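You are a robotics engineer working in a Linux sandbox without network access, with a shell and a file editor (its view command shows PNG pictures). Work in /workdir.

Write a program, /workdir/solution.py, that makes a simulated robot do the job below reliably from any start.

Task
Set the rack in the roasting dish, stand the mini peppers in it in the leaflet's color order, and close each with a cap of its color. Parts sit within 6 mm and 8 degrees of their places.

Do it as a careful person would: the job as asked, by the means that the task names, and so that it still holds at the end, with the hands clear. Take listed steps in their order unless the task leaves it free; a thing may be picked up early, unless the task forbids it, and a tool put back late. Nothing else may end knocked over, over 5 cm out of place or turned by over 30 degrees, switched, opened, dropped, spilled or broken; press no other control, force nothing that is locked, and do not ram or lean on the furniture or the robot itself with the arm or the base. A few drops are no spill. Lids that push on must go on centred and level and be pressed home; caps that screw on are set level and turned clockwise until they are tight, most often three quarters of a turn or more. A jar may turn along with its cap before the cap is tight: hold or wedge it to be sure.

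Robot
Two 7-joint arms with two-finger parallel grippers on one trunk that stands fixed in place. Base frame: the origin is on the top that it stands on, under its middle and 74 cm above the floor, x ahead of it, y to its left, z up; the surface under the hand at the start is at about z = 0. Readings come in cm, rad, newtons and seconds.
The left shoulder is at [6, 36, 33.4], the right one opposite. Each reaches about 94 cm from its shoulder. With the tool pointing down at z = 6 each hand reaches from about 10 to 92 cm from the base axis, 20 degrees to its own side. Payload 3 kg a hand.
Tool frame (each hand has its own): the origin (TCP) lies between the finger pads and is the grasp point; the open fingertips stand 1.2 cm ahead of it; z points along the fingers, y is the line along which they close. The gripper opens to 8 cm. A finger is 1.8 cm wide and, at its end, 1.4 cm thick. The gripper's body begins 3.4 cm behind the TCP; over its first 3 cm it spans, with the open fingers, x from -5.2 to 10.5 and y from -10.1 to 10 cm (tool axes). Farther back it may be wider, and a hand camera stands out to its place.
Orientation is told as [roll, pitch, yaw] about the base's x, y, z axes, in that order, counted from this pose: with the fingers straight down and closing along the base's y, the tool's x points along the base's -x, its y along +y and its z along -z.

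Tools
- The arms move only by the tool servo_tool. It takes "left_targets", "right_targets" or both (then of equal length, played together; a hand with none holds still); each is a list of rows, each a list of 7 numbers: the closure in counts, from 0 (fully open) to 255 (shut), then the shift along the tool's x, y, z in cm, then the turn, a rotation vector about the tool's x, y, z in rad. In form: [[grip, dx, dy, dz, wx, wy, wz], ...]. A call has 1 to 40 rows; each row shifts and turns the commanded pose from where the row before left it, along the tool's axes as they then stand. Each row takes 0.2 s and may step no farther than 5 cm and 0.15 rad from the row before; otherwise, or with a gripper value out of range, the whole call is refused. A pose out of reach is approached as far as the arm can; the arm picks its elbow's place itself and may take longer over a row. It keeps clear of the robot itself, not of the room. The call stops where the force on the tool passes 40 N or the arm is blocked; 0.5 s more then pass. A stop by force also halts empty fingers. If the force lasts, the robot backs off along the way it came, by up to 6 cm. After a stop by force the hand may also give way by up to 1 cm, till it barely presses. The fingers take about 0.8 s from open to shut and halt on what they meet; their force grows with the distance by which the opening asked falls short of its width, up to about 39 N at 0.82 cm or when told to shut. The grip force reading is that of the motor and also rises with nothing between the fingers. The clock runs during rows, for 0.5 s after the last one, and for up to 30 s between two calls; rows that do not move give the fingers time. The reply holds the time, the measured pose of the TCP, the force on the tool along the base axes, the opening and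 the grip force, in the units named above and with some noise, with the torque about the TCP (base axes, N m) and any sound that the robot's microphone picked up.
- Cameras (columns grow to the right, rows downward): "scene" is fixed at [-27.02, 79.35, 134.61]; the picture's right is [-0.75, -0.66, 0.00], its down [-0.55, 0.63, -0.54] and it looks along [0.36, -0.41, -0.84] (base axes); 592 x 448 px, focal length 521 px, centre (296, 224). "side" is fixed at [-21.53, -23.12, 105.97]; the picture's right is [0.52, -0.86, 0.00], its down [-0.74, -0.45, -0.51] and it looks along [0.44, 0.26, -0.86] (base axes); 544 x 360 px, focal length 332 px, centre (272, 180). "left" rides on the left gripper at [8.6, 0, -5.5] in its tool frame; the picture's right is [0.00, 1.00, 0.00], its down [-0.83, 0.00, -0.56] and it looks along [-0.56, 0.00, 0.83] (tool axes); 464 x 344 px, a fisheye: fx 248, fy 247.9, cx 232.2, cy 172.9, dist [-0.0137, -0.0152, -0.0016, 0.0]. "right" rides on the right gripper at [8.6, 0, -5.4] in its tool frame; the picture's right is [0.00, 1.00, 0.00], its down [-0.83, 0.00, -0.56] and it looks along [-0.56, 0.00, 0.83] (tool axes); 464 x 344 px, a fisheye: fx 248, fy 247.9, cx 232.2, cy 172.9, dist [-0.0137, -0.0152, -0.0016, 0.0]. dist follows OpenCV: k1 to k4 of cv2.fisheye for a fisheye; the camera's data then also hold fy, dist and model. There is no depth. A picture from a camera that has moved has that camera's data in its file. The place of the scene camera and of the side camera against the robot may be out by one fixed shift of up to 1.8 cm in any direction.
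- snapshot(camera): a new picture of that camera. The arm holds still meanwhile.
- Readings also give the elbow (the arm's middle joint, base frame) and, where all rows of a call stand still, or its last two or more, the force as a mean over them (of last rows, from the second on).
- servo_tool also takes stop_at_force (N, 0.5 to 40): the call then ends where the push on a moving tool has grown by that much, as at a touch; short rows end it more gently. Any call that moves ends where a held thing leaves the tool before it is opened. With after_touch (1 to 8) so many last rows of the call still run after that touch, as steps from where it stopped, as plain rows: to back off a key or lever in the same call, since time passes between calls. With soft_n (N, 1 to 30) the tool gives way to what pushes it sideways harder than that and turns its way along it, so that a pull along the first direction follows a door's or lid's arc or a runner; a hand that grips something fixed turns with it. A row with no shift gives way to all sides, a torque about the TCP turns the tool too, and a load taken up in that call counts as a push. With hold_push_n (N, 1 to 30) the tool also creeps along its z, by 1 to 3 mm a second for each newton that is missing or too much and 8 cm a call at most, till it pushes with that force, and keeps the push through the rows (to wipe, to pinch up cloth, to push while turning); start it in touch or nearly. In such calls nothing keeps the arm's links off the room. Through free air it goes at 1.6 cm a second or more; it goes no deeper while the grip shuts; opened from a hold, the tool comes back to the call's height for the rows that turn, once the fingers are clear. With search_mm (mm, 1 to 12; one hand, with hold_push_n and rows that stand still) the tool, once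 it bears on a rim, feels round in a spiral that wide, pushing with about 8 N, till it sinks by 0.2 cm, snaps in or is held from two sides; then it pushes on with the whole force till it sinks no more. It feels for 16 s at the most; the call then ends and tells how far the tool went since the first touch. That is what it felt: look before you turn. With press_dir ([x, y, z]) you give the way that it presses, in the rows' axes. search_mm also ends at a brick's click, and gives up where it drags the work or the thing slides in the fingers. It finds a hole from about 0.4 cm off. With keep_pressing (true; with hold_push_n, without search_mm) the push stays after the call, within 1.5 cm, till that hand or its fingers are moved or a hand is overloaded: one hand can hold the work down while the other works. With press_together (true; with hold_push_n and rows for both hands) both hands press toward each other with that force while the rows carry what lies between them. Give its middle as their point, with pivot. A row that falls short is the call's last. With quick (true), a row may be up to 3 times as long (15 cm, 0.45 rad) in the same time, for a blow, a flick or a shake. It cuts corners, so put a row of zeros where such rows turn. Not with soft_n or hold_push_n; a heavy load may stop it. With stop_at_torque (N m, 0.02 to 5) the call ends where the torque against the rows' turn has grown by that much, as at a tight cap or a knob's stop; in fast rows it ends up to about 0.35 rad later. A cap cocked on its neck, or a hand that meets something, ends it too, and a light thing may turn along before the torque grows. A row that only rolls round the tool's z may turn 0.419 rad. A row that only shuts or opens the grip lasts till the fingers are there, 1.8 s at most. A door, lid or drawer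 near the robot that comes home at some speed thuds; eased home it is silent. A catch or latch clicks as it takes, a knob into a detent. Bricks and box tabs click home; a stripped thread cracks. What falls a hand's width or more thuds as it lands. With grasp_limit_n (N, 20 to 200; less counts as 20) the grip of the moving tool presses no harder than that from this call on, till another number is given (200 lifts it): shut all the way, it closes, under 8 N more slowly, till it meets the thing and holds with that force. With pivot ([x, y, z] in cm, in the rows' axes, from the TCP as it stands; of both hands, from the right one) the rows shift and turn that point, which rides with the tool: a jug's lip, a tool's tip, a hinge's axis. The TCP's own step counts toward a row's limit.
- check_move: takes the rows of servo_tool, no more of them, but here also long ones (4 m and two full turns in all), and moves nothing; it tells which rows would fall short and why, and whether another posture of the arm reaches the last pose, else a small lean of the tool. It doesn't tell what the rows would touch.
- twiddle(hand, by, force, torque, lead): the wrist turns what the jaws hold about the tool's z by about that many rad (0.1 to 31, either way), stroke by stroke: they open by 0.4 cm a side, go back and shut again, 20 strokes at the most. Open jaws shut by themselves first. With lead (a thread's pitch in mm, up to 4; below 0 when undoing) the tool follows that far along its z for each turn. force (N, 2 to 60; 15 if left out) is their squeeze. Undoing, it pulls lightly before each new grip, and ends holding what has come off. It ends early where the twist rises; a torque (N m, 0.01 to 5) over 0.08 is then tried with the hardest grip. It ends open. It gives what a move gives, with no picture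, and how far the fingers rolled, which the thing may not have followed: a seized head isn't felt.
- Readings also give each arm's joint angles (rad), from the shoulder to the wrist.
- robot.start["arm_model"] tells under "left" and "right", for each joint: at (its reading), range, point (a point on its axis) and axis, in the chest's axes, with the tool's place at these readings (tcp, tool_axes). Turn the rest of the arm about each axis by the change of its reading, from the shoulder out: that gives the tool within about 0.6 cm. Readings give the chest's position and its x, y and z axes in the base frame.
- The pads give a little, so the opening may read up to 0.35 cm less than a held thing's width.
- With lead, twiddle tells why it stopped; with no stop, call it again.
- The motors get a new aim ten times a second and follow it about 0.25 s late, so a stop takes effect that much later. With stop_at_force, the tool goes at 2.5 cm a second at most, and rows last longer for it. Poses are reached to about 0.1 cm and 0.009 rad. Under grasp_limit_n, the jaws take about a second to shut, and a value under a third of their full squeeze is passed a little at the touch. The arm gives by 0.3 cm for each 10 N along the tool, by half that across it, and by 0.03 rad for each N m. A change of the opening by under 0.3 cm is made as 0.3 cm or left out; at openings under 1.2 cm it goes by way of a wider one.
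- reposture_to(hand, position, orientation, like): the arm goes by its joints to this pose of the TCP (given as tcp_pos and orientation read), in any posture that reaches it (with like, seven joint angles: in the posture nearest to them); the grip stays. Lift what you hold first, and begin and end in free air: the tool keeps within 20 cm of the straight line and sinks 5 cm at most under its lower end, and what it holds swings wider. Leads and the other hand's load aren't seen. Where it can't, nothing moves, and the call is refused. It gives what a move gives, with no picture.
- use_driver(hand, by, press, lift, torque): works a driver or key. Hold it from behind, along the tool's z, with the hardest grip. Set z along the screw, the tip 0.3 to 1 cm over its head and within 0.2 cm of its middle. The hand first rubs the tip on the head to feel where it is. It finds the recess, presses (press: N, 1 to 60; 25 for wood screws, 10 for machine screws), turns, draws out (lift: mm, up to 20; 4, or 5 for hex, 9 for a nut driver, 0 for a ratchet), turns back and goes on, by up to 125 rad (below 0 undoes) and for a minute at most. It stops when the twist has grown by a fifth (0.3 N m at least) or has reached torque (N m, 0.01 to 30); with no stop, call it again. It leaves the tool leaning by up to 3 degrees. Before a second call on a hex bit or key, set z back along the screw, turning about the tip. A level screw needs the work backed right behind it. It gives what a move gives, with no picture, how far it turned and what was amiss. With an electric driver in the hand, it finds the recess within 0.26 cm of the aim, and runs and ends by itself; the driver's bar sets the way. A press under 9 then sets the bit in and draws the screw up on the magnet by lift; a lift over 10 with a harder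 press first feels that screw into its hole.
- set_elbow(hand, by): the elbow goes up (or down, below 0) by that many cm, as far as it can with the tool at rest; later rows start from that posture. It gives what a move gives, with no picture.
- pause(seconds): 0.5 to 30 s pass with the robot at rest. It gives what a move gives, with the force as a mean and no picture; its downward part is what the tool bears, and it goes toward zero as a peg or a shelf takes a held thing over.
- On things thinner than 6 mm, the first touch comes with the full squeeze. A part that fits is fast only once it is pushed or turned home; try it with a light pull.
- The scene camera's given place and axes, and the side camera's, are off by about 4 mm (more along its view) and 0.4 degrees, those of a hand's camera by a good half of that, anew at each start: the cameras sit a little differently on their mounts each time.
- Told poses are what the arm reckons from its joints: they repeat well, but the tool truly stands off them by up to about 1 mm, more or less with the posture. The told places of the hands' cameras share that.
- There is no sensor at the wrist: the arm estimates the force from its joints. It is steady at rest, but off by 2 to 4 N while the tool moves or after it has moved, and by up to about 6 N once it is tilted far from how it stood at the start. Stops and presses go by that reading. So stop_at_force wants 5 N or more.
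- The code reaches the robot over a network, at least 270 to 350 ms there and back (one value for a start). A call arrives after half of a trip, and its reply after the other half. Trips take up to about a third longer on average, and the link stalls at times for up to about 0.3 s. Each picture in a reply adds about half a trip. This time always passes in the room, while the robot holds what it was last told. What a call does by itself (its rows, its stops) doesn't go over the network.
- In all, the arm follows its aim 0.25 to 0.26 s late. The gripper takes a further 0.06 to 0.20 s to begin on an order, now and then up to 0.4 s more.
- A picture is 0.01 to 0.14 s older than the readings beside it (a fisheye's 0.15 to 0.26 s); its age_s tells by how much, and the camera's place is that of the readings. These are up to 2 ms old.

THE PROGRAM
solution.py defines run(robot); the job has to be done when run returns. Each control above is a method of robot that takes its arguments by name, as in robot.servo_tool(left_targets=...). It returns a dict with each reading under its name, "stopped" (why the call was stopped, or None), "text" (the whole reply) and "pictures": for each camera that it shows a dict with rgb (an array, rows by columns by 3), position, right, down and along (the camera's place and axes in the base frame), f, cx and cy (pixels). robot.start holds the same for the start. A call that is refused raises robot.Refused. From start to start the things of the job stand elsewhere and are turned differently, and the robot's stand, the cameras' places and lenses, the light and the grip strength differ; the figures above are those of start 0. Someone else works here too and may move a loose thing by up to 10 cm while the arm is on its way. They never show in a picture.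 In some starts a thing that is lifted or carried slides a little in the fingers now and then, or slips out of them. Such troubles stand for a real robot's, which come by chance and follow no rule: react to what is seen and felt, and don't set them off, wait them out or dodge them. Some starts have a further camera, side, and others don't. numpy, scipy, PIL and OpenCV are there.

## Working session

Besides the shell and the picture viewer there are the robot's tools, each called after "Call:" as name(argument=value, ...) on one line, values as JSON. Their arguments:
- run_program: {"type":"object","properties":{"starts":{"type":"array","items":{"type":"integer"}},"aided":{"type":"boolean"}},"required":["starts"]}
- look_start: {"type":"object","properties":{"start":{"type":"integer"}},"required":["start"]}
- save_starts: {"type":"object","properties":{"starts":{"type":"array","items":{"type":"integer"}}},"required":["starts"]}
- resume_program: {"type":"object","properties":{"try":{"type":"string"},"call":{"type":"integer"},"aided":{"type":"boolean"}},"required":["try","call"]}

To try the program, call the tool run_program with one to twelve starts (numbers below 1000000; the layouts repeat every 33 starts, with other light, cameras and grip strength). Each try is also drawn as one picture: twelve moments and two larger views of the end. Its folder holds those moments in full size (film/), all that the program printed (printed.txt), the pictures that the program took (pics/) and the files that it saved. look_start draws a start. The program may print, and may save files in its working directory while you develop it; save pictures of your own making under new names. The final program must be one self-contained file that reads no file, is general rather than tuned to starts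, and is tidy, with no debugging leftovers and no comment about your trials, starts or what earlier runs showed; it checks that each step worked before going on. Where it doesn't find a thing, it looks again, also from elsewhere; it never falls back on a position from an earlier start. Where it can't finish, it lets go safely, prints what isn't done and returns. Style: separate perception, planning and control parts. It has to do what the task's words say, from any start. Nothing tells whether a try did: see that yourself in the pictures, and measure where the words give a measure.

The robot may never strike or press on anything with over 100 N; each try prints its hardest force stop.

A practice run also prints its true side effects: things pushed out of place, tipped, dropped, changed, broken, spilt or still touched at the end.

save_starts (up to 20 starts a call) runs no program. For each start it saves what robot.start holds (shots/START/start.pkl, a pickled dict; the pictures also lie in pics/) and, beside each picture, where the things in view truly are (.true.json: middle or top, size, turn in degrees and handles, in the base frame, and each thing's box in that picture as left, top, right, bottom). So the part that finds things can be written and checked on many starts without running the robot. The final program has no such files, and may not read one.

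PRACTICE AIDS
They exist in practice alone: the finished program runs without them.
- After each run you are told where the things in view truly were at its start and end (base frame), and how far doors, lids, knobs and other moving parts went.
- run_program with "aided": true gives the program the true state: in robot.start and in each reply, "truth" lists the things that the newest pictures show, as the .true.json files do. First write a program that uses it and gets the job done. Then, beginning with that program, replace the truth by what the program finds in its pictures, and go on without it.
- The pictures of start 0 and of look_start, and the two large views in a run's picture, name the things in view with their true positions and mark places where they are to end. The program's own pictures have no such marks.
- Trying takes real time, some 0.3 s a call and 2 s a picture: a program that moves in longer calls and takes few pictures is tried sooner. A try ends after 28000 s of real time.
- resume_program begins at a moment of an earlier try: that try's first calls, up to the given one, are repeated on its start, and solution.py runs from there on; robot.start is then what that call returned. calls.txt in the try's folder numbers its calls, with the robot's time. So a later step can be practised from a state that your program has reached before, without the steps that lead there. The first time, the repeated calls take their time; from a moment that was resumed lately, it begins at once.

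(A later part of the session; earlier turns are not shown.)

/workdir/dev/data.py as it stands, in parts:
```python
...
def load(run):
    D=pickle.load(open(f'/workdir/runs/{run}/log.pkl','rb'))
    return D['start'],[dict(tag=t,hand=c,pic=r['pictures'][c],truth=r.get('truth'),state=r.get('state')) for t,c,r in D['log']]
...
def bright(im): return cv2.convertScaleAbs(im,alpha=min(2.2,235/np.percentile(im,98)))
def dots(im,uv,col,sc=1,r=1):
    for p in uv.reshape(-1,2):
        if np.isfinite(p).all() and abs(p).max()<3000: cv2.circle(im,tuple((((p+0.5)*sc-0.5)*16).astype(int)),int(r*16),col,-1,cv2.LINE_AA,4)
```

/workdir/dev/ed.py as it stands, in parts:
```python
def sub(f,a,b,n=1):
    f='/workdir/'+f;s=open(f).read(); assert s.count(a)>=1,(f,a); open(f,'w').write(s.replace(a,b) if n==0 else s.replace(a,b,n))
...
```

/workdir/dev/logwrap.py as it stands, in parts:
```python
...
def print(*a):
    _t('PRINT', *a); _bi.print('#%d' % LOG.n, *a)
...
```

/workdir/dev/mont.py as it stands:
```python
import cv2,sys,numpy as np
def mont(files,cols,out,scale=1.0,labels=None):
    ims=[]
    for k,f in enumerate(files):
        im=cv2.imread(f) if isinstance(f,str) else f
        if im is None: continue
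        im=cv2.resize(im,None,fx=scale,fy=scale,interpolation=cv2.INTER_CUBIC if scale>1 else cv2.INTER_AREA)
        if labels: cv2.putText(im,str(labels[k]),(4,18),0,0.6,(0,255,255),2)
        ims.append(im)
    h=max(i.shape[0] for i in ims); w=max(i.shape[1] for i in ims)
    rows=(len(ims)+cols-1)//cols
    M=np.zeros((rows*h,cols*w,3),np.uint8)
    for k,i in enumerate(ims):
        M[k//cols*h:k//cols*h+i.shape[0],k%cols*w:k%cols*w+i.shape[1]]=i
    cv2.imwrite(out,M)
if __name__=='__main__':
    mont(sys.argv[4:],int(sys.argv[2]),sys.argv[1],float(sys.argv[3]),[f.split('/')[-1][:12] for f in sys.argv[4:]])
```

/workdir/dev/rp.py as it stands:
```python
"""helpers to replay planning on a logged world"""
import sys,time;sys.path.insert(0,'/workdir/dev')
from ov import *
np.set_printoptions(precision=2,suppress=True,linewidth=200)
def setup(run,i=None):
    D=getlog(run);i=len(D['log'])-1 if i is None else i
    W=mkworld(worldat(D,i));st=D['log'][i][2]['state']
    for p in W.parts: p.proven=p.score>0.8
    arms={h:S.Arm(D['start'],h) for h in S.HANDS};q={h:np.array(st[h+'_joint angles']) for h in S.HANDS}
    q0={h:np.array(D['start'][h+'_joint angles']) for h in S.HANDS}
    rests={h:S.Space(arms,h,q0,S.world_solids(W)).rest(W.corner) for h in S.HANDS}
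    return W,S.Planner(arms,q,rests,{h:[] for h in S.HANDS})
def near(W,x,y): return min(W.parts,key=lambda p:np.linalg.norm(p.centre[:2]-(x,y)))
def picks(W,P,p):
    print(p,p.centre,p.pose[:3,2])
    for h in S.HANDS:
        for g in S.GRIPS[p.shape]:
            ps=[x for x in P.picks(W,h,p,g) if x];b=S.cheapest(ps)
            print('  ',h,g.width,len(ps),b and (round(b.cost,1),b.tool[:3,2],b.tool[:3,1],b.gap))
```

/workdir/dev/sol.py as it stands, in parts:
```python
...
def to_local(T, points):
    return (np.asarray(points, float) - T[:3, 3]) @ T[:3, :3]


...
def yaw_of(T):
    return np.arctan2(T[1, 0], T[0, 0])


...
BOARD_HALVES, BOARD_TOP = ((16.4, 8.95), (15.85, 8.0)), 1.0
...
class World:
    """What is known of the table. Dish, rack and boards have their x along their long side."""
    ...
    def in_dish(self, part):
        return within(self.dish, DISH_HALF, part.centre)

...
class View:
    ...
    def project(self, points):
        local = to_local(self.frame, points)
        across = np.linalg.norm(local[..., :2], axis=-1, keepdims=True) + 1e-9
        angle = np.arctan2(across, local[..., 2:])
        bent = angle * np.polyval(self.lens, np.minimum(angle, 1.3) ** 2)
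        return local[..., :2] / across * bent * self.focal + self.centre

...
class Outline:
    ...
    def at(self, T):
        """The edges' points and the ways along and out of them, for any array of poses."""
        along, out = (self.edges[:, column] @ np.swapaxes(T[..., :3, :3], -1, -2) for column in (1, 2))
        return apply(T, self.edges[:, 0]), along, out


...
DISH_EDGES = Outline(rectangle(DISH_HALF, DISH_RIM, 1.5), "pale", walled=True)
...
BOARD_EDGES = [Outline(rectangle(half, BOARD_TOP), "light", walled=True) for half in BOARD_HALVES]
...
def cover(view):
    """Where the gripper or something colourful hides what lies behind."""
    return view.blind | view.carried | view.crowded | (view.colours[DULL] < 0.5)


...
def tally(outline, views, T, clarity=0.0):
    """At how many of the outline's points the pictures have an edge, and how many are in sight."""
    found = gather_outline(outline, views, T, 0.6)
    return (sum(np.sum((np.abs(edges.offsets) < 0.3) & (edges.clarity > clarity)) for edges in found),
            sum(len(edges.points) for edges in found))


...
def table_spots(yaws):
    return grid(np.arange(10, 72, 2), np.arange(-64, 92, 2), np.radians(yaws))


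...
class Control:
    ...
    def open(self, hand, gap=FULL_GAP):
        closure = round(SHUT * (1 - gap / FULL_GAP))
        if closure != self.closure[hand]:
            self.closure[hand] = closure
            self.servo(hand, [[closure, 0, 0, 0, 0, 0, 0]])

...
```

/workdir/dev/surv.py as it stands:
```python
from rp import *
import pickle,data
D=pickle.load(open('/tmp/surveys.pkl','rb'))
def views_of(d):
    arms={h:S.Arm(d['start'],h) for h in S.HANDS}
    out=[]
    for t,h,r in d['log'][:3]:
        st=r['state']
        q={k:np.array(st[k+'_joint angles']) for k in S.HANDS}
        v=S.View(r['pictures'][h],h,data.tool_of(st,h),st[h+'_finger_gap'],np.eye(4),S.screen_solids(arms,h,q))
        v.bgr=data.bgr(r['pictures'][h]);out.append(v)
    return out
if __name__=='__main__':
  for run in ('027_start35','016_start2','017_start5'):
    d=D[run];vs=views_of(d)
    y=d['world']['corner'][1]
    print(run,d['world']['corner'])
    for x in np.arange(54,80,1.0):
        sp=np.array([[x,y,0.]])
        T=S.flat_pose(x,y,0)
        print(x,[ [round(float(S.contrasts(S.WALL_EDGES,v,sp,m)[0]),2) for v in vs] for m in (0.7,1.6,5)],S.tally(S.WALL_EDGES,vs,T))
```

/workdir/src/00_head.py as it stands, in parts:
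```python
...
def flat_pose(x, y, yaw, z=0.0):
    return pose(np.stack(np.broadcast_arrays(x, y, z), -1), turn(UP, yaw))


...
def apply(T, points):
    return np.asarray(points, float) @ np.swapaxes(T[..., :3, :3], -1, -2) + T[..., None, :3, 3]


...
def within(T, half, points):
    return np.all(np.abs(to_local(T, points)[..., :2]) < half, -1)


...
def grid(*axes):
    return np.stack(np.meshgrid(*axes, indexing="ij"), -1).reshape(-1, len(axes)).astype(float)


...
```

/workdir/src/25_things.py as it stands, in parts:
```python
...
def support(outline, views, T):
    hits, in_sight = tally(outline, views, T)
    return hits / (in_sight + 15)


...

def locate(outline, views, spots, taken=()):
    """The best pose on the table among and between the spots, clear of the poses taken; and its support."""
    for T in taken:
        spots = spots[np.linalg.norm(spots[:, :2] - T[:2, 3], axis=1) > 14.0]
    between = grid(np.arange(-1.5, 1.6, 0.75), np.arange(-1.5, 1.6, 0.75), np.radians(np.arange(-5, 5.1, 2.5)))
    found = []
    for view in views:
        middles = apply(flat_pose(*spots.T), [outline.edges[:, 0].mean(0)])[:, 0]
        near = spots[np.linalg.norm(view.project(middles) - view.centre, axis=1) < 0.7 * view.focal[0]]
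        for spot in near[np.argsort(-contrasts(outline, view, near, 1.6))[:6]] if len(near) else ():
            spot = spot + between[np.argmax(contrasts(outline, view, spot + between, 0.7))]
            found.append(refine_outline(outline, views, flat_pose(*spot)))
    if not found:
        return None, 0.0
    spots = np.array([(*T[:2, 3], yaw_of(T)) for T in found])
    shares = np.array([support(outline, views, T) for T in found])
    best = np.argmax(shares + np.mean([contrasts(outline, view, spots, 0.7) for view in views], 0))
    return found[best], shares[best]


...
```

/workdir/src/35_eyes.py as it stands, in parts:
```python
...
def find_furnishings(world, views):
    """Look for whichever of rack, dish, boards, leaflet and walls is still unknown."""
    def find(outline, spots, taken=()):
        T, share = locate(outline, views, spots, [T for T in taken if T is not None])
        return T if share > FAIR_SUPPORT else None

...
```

View /workdir/view/a.png

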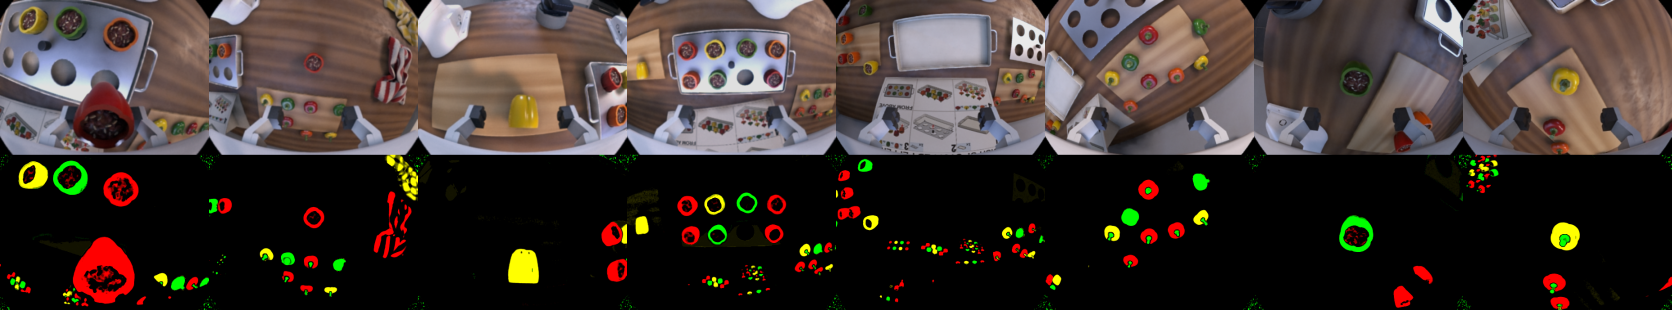

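```bash
cd /workdir; cat src/60_transfer.py
```

```text
# ----------------------------------------------------------------------------------------------
# Planning: grips, and where to take a part next
# ----------------------------------------------------------------------------------------------

HOVER, LOW_HOVER, HOVER_PLAY = 9.0, 5.0, 3.0
LEVELS = np.array([0.0, 1.0, 2.5, 4.5, 6.5, HOVER])
SPINS = pose(rotation=turn(UP, np.radians(np.arange(0, 360, 15))))
RELEASE_PLAY, EASY_COST = 1.2, 9.0


@dataclass
class Grips:
    """Ways to hold a part across one width: tool poses in the part's frame, and their costs."""
    tools: np.ndarray
    width: float
    costs: np.ndarray


def side_grips(heights, width, contact, lean=0.0, straight_cost=0.0):
    """Grips across the part's axis at every pitch. The pads touch it contact ahead of the TCP;
    lean moves that spot toward the lower corner of pitched pads."""
    pitch, height = grid(np.radians(np.arange(-180, 180, 10)), heights).T
    turned = turn((0, 1, 0), pitch) @ TOOL_DOWN
    spot = np.stack(np.broadcast_arrays(-lean * np.sin(pitch) * (np.cos(pitch) > 0), 0.0, contact), -1)
    tools = pose(np.outer(height, UP) - (turned @ spot[..., None])[..., 0], turned)
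    return Grips(tools, width, 0.5 * np.abs(height - heights[0]) + straight_cost * (np.abs(np.sin(pitch)) < 0.1))


def knob_grips():
    grips = side_grips((4.0,), 2 * KNOB_RADIUS, 0.4)
    return Grips((SPINS[:, None] @ grips.tools).reshape(-1, 4, 4), grips.width, np.tile(grips.costs, len(SPINS)))


def end_grips():
    """Grips of a pepper from its bottom to its mouth, deep and shallow, at twice as many spins."""
    turned = [((0, 0, 1), (side, 0, 0), (0, side, 0)) for side in (1, -1)]
    tools = [pose(rotation=turn(UP, spin)) @ pose((-short, 0, PEPPER_HEIGHT / 2), turned)
             for short, spin in grid((0.2, 0.8), np.radians((0, 7.5)))]
    return Grips(np.concatenate(tools), PEPPER_HEIGHT, np.repeat((1.0, 2.0), 4))


# Pads that lie straight along a pepper's ribs are apt to cling to it.
GRIPS = {RACK: [knob_grips()], PEPPER: [side_grips((3.9, 4.5, 3.2), 4.9, 0.4, straight_cost=1.5), end_grips()],
         CAP: [side_grips((1.05,), 4.6, 0.7, lean=0.9)]}
HIGH_CAP_GRIPS = [side_grips((1.45,), 4.6, 0.7, lean=0.9)]      # they keep off the pepper under a cap


def skewed_styles(amount, cost):
    skews = amount * np.array([(0.2, 0, 0), (-0.2, 0, 0), (0, 0, 0.25), (0, 0, -0.25)])
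    return [(1.9, pose(rotation=skew), rise, cost + 1.5 * (rise < HOVER))
            for skew in Rotation.from_rotvec(skews).as_matrix() for rise in (HOVER, LOW_HOVER)]


# Ways to come at a part, in groups from roomy to cramped: (play of the fingers, their skew, rise, cost).
PICK_STYLES = ([(2.4, pose(), HOVER, 0.0), (1.4, pose(), HOVER, 1.0)],
               [(1.9, pose(), LOW_HOVER, 3.0)] + skewed_styles(1.0, 4.0), skewed_styles(1.8, 10.0))


@dataclass
class Stop:
    """One end of a transfer: the tool's pose, the posture a rise above it and the fingers' opening."""
    hand: str
    tool: np.ndarray
    hover: np.ndarray
    rise: float
    gap: float
    part_pose: np.ndarray
    cost: float
    skew: np.ndarray = field(default_factory=pose)      # of the fingers; the part turns by it as they close


@dataclass
class Transfer:
    part: Part
    pick: Stop
    place: Stop
    width: float
    cost: float


@dataclass
class Move:
    """A transfer and its end: a hole, one of some poses aside, or for the rack the dish."""
    transfer: Transfer
    hole: int = None
    aside: np.ndarray = None

    def goals(self, world, part):
        """The poses at which the part may be left as the world now stands; None if there is none."""
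        if part.shape is RACK:
            return spun(RACK, raised(world.dish, DISH_FLOOR))
        if any(part is world.seated(part.shape, hole) for hole in range(len(HOLES))):
            return None
        if self.aside is not None:
            return self.aside
        if part.shape is not world.next_shape() or part.colour != world.order[self.hole]:
            return None
        return spun(part.shape, world.aim(part.shape, self.hole))


def on_a_pepper(shape, T):
    return shape is CAP and T[2, 3] > DISH_FLOOR + RACK_TOP + 1.0


def spun(shape, T):
    """The poses that are as good as this one for a part of that shape."""
    if shape is RACK:
        return T @ SPINS[::len(SPINS) // 2]
    return (T if tilt_of(T) < 0.01 else axis_pose(T[:3, 3], T[:3, 2])) @ SPINS


def approaches(space, tools, gap, rise, shunned):
    """For each tool pose: the cost of coming down onto it from so far above, and the posture to start from."""
    costs, hovers = np.full(len(tools), np.inf), np.zeros((len(tools), 7))
    spheres = hand_balls(gap)
    keep = np.flatnonzero((tools[:, 2, 2] < -0.3) & (np.abs(tools[:, 2, 1]) < 0.35))
    room = np.full(len(keep), np.inf)
    for level in LEVELS * rise / HOVER:
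        here = space.hand_room(raised(tools[keep], level), spheres)
        room = np.minimum(room, here + (0.5 if level == 0 else 0))
        keep, room = keep[here > 0.1], room[here > 0.1]
    index, q, strain = space.stances(tools[keep], rolls=24)
    total = (strain + 0.5 * travel(q, space.q) + 4.0 * np.maximum(1.0 - room[index], 0) ** 2
             + 3.0 * (1 + tools[keep[index], 2, 2]) + 4.0 * np.abs(tools[keep[index], 2, 1])
             + 0.03 * np.maximum(-np.sign(space.arm.shoulder[1]) * tools[keep[index], 1, 3], 0))
    order = np.lexsort((total, index))
    best = order[np.arange(len(order)) - np.searchsorted(index[order], index[order]) < 3]
    index, q, total = keep[index[best]], q[best], total[best]
    if len(index) == 0:
        return costs, hovers
    above = raised(tools[index], rise)
    way_up = space.arm.follow(q, above)
    room = space.arm_room(way_up[:, 1::2]).min(1)
    reached = np.linalg.norm(space.arm.forward(way_up[:, -1])[0][:, :3, 3] - above[:, :3, 3], axis=1) < 0.2
    total += 2.0 * np.maximum(travel(way_up[:, -1], q) - 0.6, 0) + 0.25 * np.maximum(2.0 - room, 0) ** 2
    total += 1.0 * ~space.arm.akin(way_up[:, -1], space.q, HOVER_PLAY)
    for posture in shunned:
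        tool = space.arm.forward(posture)[0]
        alike = (np.abs(dot(above[:, :3, 1], tool[:3, 1])) > 0.9) & (dot(above[:, :3, 2], tool[:3, 2]) > 0.9)
        total += 2.5 * (alike & (np.linalg.norm(above[:, :3, 3] - tool[:3, 3], axis=1) < 2.5))
        total += 2.5 * (travel(way_up[:, -1], posture) < 0.4)
    good = np.flatnonzero(reached & (room > 0) & (space.arm.slack(way_up).min(1) > 0.1))
    for k in good[np.argsort(-total[good])]:
        costs[index[k]], hovers[index[k]] = total[k], way_up[k, -1]
    return costs, hovers


class Planner:
    """Plans transfers in a given world. The arm that isn't used is taken to be at rest."""

    def __init__(self, arms, postures, rests, shunned):
        self.arms, self.postures, self.rests, self.shunned = arms, postures, rests, shunned
        self.known_picks = {}

    def space(self, world, hand):
        return Space(self.arms, hand, {**self.rests, hand: self.postures[hand]}, world_solids(world))

    def stops(self, world, hand, poses, grips, gap, rise=HOVER):
        """For each grip: the best stop with the part at one of the poses, or None."""
        tools, gap = poses[:, None] @ grips, min(gap, FULL_GAP)
        costs, hovers = approaches(self.space(world, hand), tools.reshape(-1, 4, 4), gap, rise, self.shunned[hand])
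        costs, hovers = costs.reshape(tools.shape[:2]), hovers.reshape(*tools.shape[:2], 7)
        return [Stop(hand, tools[i, j], hovers[i, j], rise, gap, poses[i], costs[i, j])
                if costs[i, j] < np.inf else None for j, i in enumerate(costs.argmin(0))]

    def picks(self, world, hand, part, grips):
        """For each grip: the best stop that takes the part, in the roomiest style that can."""
        def stops(play, skew, rise, cost):
            return [stop and replace(stop, cost=stop.cost + cost, skew=skew)
                    for stop in self.stops(world, hand, poses, grips.tools @ skew, grips.width + play, rise)]

        key = (hand, part, id(grips))
        if key not in self.known_picks:
            poses = part.pose[None] if part.shape is RACK else spun(part.shape, part.pose)
            if on_a_pepper(part.shape, part.pose):
                poses = poses[np.abs(poses[:, 2, 1]) < 0.13]    # both pads level with its rim
            for styles in PICK_STYLES:
                self.known_picks[key] = [cheapest(alike) for alike in zip(*(stops(*style) for style in styles))]
                if any(self.known_picks[key]) or part.shape is RACK:
                    break
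        return self.known_picks[key]

    def places(self, world, hand, part, grips, width, goals):
        """For each grip: the best stop that leaves the part at one of the goals."""
        world = world.without(part)
        others = [solid for other in world.parts for solid in part_solids(other)]
        lowered = np.stack([placed(raised(goals, level), part_balls(part.shape)) for level in LEVELS])
        free = clearance(others, lowered).min(0) > -0.3
        if not free.any():
            return [None] * len(grips)
        return self.stops(world, hand, goals[free], grips, width + RELEASE_PLAY)

    def place(self, world, hand, part, grip, width, goals):
        """The best stop for a part that is held; a pepper or a cap may lean a little, as it rights itself."""
        if part.shape is RACK:
            return self.places(world, hand, part, grip[None], width, goals)[0]
        grip = pose(rotation=turn(UP, np.pi / 2 - np.arctan2(grip[1, 1], grip[0, 1]))) @ grip
        middle = part.shape.middle * UP
        for angles in ((0.0,), (-0.06, 0.06), (-0.12, 0.12)):
            leans = pose(middle, turn((0, 1, 0), angles)) @ pose(-middle)
            stop = cheapest(self.places(world, hand, part, leans @ grip, width, goals))
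            if stop:
                return stop
        return None

    def transfer(self, world, part, goals, hands=HANDS):
        """The cheapest way to carry the part to one of the goals in one go: (pick, place, width)."""
        best, least = None, np.inf
        ways = HIGH_CAP_GRIPS if on_a_pepper(part.shape, part.pose) else GRIPS[part.shape]
        for hand in hands:
            reach = np.linalg.norm(np.vstack([part.centre, goals[0, :3, 3]]) - self.arms[hand].shoulder, axis=1)
            for grips in ways if reach.max() < 94 else ():
                picks = self.picks(world, hand, part, grips)
                usable = [j for j, pick in enumerate(picks) if pick]
                places = self.places(world, hand, part, grips.tools[usable], grips.width, goals) if usable else ()
                for j, place in zip(usable, places):
                    cost = picks[j].cost + grips.costs[j] + place.cost if place else np.inf
                    if cost < least:
                        best, least = Transfer(part, picks[j], place, grips.width, cost), cost
        return best

    def way(self, world, part, goals, stages, limit):
        """The first transfer on a way to the goals with so many stops between, and its goals."""
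        if stages == 0:
            transfer = self.transfer(world, part, goals)
            return (transfer, goals) if transfer and transfer.cost < limit else None
        for between in set_down_poses(world, part, self.arms, goals[0, :3, 3], upright=stages == 1):
            transfer = self.transfer(world, part, between)
            if transfer and transfer.cost < limit:
                moved = replace(part, pose=come_to_rest(part, transfer.place.part_pose))
                later = replace(world, parts=world.without(part).parts + [moved])
                if self.way(later, moved, goals, stages - 1, limit):
                    return transfer, between
        return None

    def next_move(self, world):
        """The handiest move that brings the job on; failing that, one that gets a part out of the way."""
        shape = world.next_shape()
        if shape is RACK:
            in_the_way = [part for part in world.parts
                          if world.in_dish(part) or within(world.rack, RACK_HALF, part.centre)]
            transfer = self.transfer(world, world.rack_part(), spun(RACK, raised(world.dish, DISH_FLOOR)))
            return self.move_aside(world, in_the_way) or (transfer and Move(transfer))
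        holes = sorted(world.open_holes(shape), key=lambda hole: min(
            np.linalg.norm(world.seat(PEPPER, hole)[:2, 3] - arm.shoulder[:2]) for arm in self.arms.values()))
        pairs = [(part, hole) for hole in holes for part in world.loose(shape) if part.colour == world.order[hole]]
        for stages, limit in ((0, EASY_COST), (1, EASY_COST), (0, 2 * EASY_COST), (1, 2 * EASY_COST),
                              (2, 2 * EASY_COST), (0, np.inf), (1, np.inf), (2, np.inf)):
            for part, hole in pairs:
                way = self.way(world, part, spun(shape, world.aim(shape, hole)), stages, limit)
                if way:
                    return Move(way[0], aside=way[1]) if stages else Move(way[0], hole=hole)
        return self.move_aside(world, sorted(world.loose(shape), key=world.in_dish, reverse=True))

    def move_aside(self, world, parts):
        for part in parts:
            for upright in (True, False):
                for goals in set_down_poses(world, part, self.arms, part.centre, upright):
                    transfer = self.transfer(world, part, goals)
                    if transfer:
                        return Move(transfer, aside=goals)
        return None


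def cheapest(stops):
    return min(filter(None, stops), key=lambda stop: stop.cost, default=None)


def come_to_rest(part, T):
    """Where a part that is let go at a pose ends: a slightly tilted one rights itself."""
    if tilt_of(T) > 1.2:
        return T
    return pose((*T[:2, 3], body_points(replace(part, pose=T))[:, 2].min()))


def free_spots(world, part, arms, toward, count=5):
    """Level, roomy spots (x, y, height) on or beside the boards, handy for a part bound for a point."""
    spots = grid(np.arange(16, 62, 2), np.arange(-56, 84, 2), [0])
    near, level = np.zeros(len(spots), bool), np.ones(len(spots), bool)
    for half, board in world.boards:
        inside = within(board, np.array(half) - 3.0, spots)
        near |= within(board, np.array(half) + (4.0, 14.0), spots)
        level &= inside | ~within(board, np.array(half) + 4.5, spots)
        spots[inside, 2] = BOARD_TOP
    spots = spots[near & level]
    obstacles = world_solids(replace(world.without(part), boards=[]))[1:]
    room = clearance(obstacles, balls(spots + 2.5 * UP, 2.6)[:, None], limit=10.0)
    radius = np.array([np.linalg.norm(spots[:, :2] - arm.shoulder[:2], axis=1) for arm in arms.values()])
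    cost = (0.03 * (np.linalg.norm(spots - part.centre, axis=1) + np.linalg.norm(spots - toward, axis=1))
            - 0.4 * room + 0.15 * np.maximum(34 - radius.min(0), 0))
    spots, chosen = spots[room > 2.5][np.argsort(cost[room > 2.5])], []
    while len(spots) and len(chosen) < count:
        chosen.append(spots[0])
        spots = spots[np.linalg.norm(spots - spots[0], axis=1) > 9.0]
    return chosen


def resting_at(part, spot, tilt, headings):
    """Poses of a part that just touches a spot with its axis so far tilted toward the headings."""
    T = pose(rotation=turn((0, 1, 0), tilt))
    lowest, centre = body_points(replace(part, pose=T))[:, 2].min(), replace(part, pose=T).centre
    T[:3, 3] = -centre[0], 0, -lowest
    return pose(spot) @ headings @ T


def set_down_poses(world, part, arms, toward, upright):
    """Sets of poses, best first, at which a part could be put down to take it anew."""
    spots = free_spots(world, part, arms, toward)
    if upright:
        for tilt in (0.0, 0.25) if part.shape is PEPPER else (0.0, 0.45, 0.9):
            for spot in spots:
                yield np.concatenate([resting_at(part, spot, way * tilt, SPINS) for way in {1, -1 if tilt else 1}])
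    elif part.shape is PEPPER:
        for spot in spots[:3]:
            for heading in SPINS[::4]:
                yield spun(PEPPER, resting_at(part, spot, PEPPER.rests[1], heading))
```

```bash
cd /workdir/dev; cat > q.py <<'EOF'
from rp import *
W,P=setup('029_start215')
p=near(W,38.5,76.4);picks(W,P,p)
print([(h,b[:2,3],np.degrees(S.yaw_of(b)),S.to_local(b,p.centre)) for h,b in W.boards])
print([(str(q),q.centre,q.score) for q in W.parts if not W.in_dish(q)])
EOF
OMP_NUM_THREADS=1 python3 q.py; OMP_NUM_THREADS=1 python3 ov.py 029_start215 3 1.1 116 117 118
```

```text
green cap [38.47 76.37  1.42] [0.07 0.09 0.99]
   left 4.6 0 None
   right 4.6 0 None
[((16.4, 8.95), array([43.77, 58.64]), np.float64(-89.91129323167304), array([-17.74,  -5.27,   1.42])), ((15.85, 8.0), array([42.82, 72.65]), np.float64(-90.16449303462153), array([-3.7 , -4.36,  1.42]))]
[('green cap', array([38.47, 76.37,  1.42]), np.float64(0.9965901313802946)), ('yellow pepper', array([ 0.65, 99.73,  2.73]), np.float64(0.7135219476558475)), ('yellow pepper', array([ 5.33, 96.07,  2.47]), np.float64(0.641651112314109)), ('red pepper', array([25.41, 95.71,  2.94]), np.float64(0.7038119034655913))]
```

View /workdir/view/a.png

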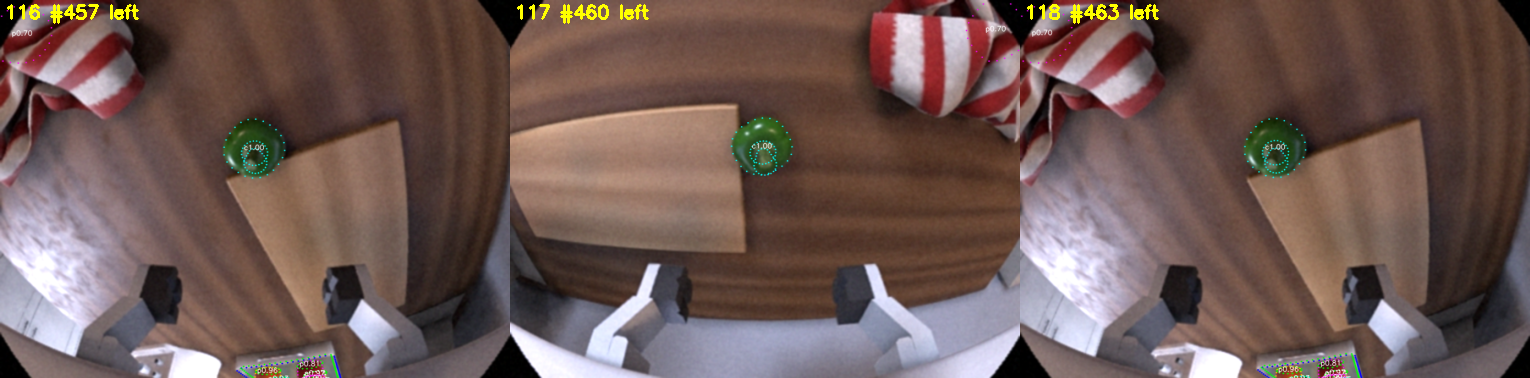

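```bash
cd /workdir; grep -n "def within" -A4 src/00_head.py; grep -n "def apply" -A4 src/00_head.py; cat > dev/x.py <<'EOF'
from ed import *
f='src/25_things.py'
sub(f,'''def locate(outline, views, spots, taken=()):
    """The best pose on the table among and between the spots, clear of the poses taken; and its support."""
    for T in taken:
        spots = spots[np.linalg.norm(spots[:, :2] - T[:2, 3], axis=1) > 14.0]
''','''def clear_of(taken, spots):
    """The spots at which a board, the dish or the rack would not overlap others at the poses taken."""
    for T in taken:
        inner = apply(flat_pose(*spots.T), grid((-12, 0, 12), (-5, 0, 5), [0]))
        spots = spots[~within(T, BOARD_HALVES[1], inner).any(-1)]
    return spots


def locate(outline, views, spots):
    """The best pose on the table among and between the spots, and its support."""
''')
sub('src/35_eyes.py','locate(outline, views, spots, [T for T in taken if T is not None])','locate(outline, views, clear_of([T for T in taken if T is not None], spots))')
EOF
cd dev; python3 x.py; cd ..; python3 dev/build.py; cd dev; cat > mksurv.py <<'EOF'
import glob,pickle,sys
sys.path.insert(0,'/workdir/dev')
out={}
for f in sorted(glob.glob('/workdir/runs/*/log.pkl')):
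    run=f.split('/')[-2]
    if int(run[:3])<13: continue
    D=pickle.load(open(f,'rb'))
    if 'worlds' not in D or not D['worlds']: continue
    out[run]=dict(start={k:v for k,v in D['start'].items() if k!='pictures'},log=D['log'][:4],world=D['worlds'][min(D['worlds'])])
out={r:out[r] for r in {r.split('start')[1]:r for r in out}.values()}
pickle.dump(out,open('/tmp/surveys.pkl','wb'));print(len(out))
EOF
python3 mksurv.py; cat > survtest.py <<'EOF'
from surv import *
from multiprocessing import Pool
def one(run):
    d=D[run];w=d['world'];W=S.World();vs=views_of(d);S.find_furnishings(W,vs);out=[]
    def miss(a,b): return 99 if a is None else np.linalg.norm(a[:2,3]-b[:2,3])+10*abs(np.sin(S.yaw_of(a)-S.yaw_of(b)))
    for n in ('dish','rack','leaflet'):
        if miss(getattr(W,n),w[n])>1.5: out.append('%s %.1f'%(n,miss(getattr(W,n),w[n])))
    if np.abs(W.corner-w['corner']).max()>1.5: out.append('corner %s %s'%(W.corner,w['corner']))
    if len(W.boards)<2 or len(w['boards'])<2 or max(miss(a[1],b[1]) for a,b in zip(W.boards,w['boards']))>1.5: out.append('boards %s was %s'%([b[:2,3] for h,b in W.boards],[b[:2,3] for h,b in w['boards']]))
    sup=[S.support(o,vs,T) for o,T in [(S.DISH_EDGES,W.dish),(S.RACK_EDGES,W.rack),(S.SHEET_EDGES,W.leaflet)]+[(o,b) for o,(h,b) in zip(S.BOARD_EDGES,W.boards)] if T is not None]
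    return run,out,sup,[(*b[:2,3],np.degrees(S.yaw_of(b))) for h,b in W.boards]
with Pool(2) as p: R=p.map(one,list(D))
for run,out,sup,b in R:
    if out: print(run,out,np.round(sup,2))
A=np.array([r[2] for r in R if len(r[2])==5]);print('support min',A.min(0),'5%',np.percentile(A,5,0),'median',np.median(A,0))
B=np.array([r[3] for r in R if len(r[3])==2]);print(B.min(0),B.max(0))
EOF
time OMP_NUM_THREADS=1 python3 survtest.py
```

```text
95:def within(T, half, points):
96-    return np.all(np.abs(to_local(T, points)[..., :2]) < half, -1)
97-
98-
99-def yaw_of(T):
87:def apply(T, points):
88-    return np.asarray(points, float) @ np.swapaxes(T[..., :3, :3], -1, -2) + T[..., None, :3, 3]
89-
90-
91-def to_local(T, points):
75
025_start70 ['dish 99.0'] [0.56 0.6  0.48 0.55]
027_start35 ['corner [ 73.25 -52.75] [ 55.74 -54.01]'] [0.85 0.96 0.62 0.78 0.82]
029_start215 ['boards [array([43.77, 58.64])] was [array([43.77, 58.64]), array([42.82, 72.65])]'] [0.72 0.96 0.85 0.63]
support min [0.62 0.67 0.57 0.45 0.59] 5% [0.68 0.84 0.59 0.57 0.64] median [0.89 0.96 0.83 0.84 0.81]
[[ 23.77 -32.73 -98.48]
 [ 42.4   49.82 -96.27]] [[ 33.59  22.57 -87.22]
 [ 51.19  64.75 -86.19]]
real	5m5.199s
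user	9m20.999s
sys	0m3.899s
```

```bash
cd /workdir/dev; cat > q.py <<'EOF'
from surv import *
from mont import mont
ims=[]
for run in ('029_start215','025_start70'):
    d=D[run];vs=views_of(d);w=d['world']
    for v in vs:
        im=np.dstack(v.rgb[::-1]).astype(np.uint8);im=bright(im)
        im[S.cover(v)>0]//=2
        dots(im,v.project(S.DISH_EDGES.at(w['dish'])[0]),(255,0,0))
        for (h,b),o in zip(w['boards'],S.BOARD_EDGES): dots(im,v.project(o.at(b)[0]),(0,255,255))
        ims.append(im)
    print([S.tally(S.DISH_EDGES,[v],w['dish']) for v in vs])
    if '215' in run:
        o=S.BOARD_EDGES[1];T,s=S.locate(o,vs,S.clear_of([w['dish'],w['rack'],w['boards'][0][1]],S.table_spots(np.arange(-180,0,7.5))));print(T[:2,3],S.yaw_of(T),s)
        for v,im in zip(vs,ims): dots(im,v.project(o.at(T)[0]),(0,0,255))
mont(ims,3,'/workdir/view/a.png',1.1)
EOF
OMP_NUM_THREADS=1 python3 q.py
```

```text
[(np.int64(0), 38), (np.int64(80), 98), (np.int64(46), 46)]
[52.2 19.9] -1.6295277279026779 0.3088235294117647
[(np.int64(6), 31), (np.int64(36), 98), (np.int64(5), 74)]
```

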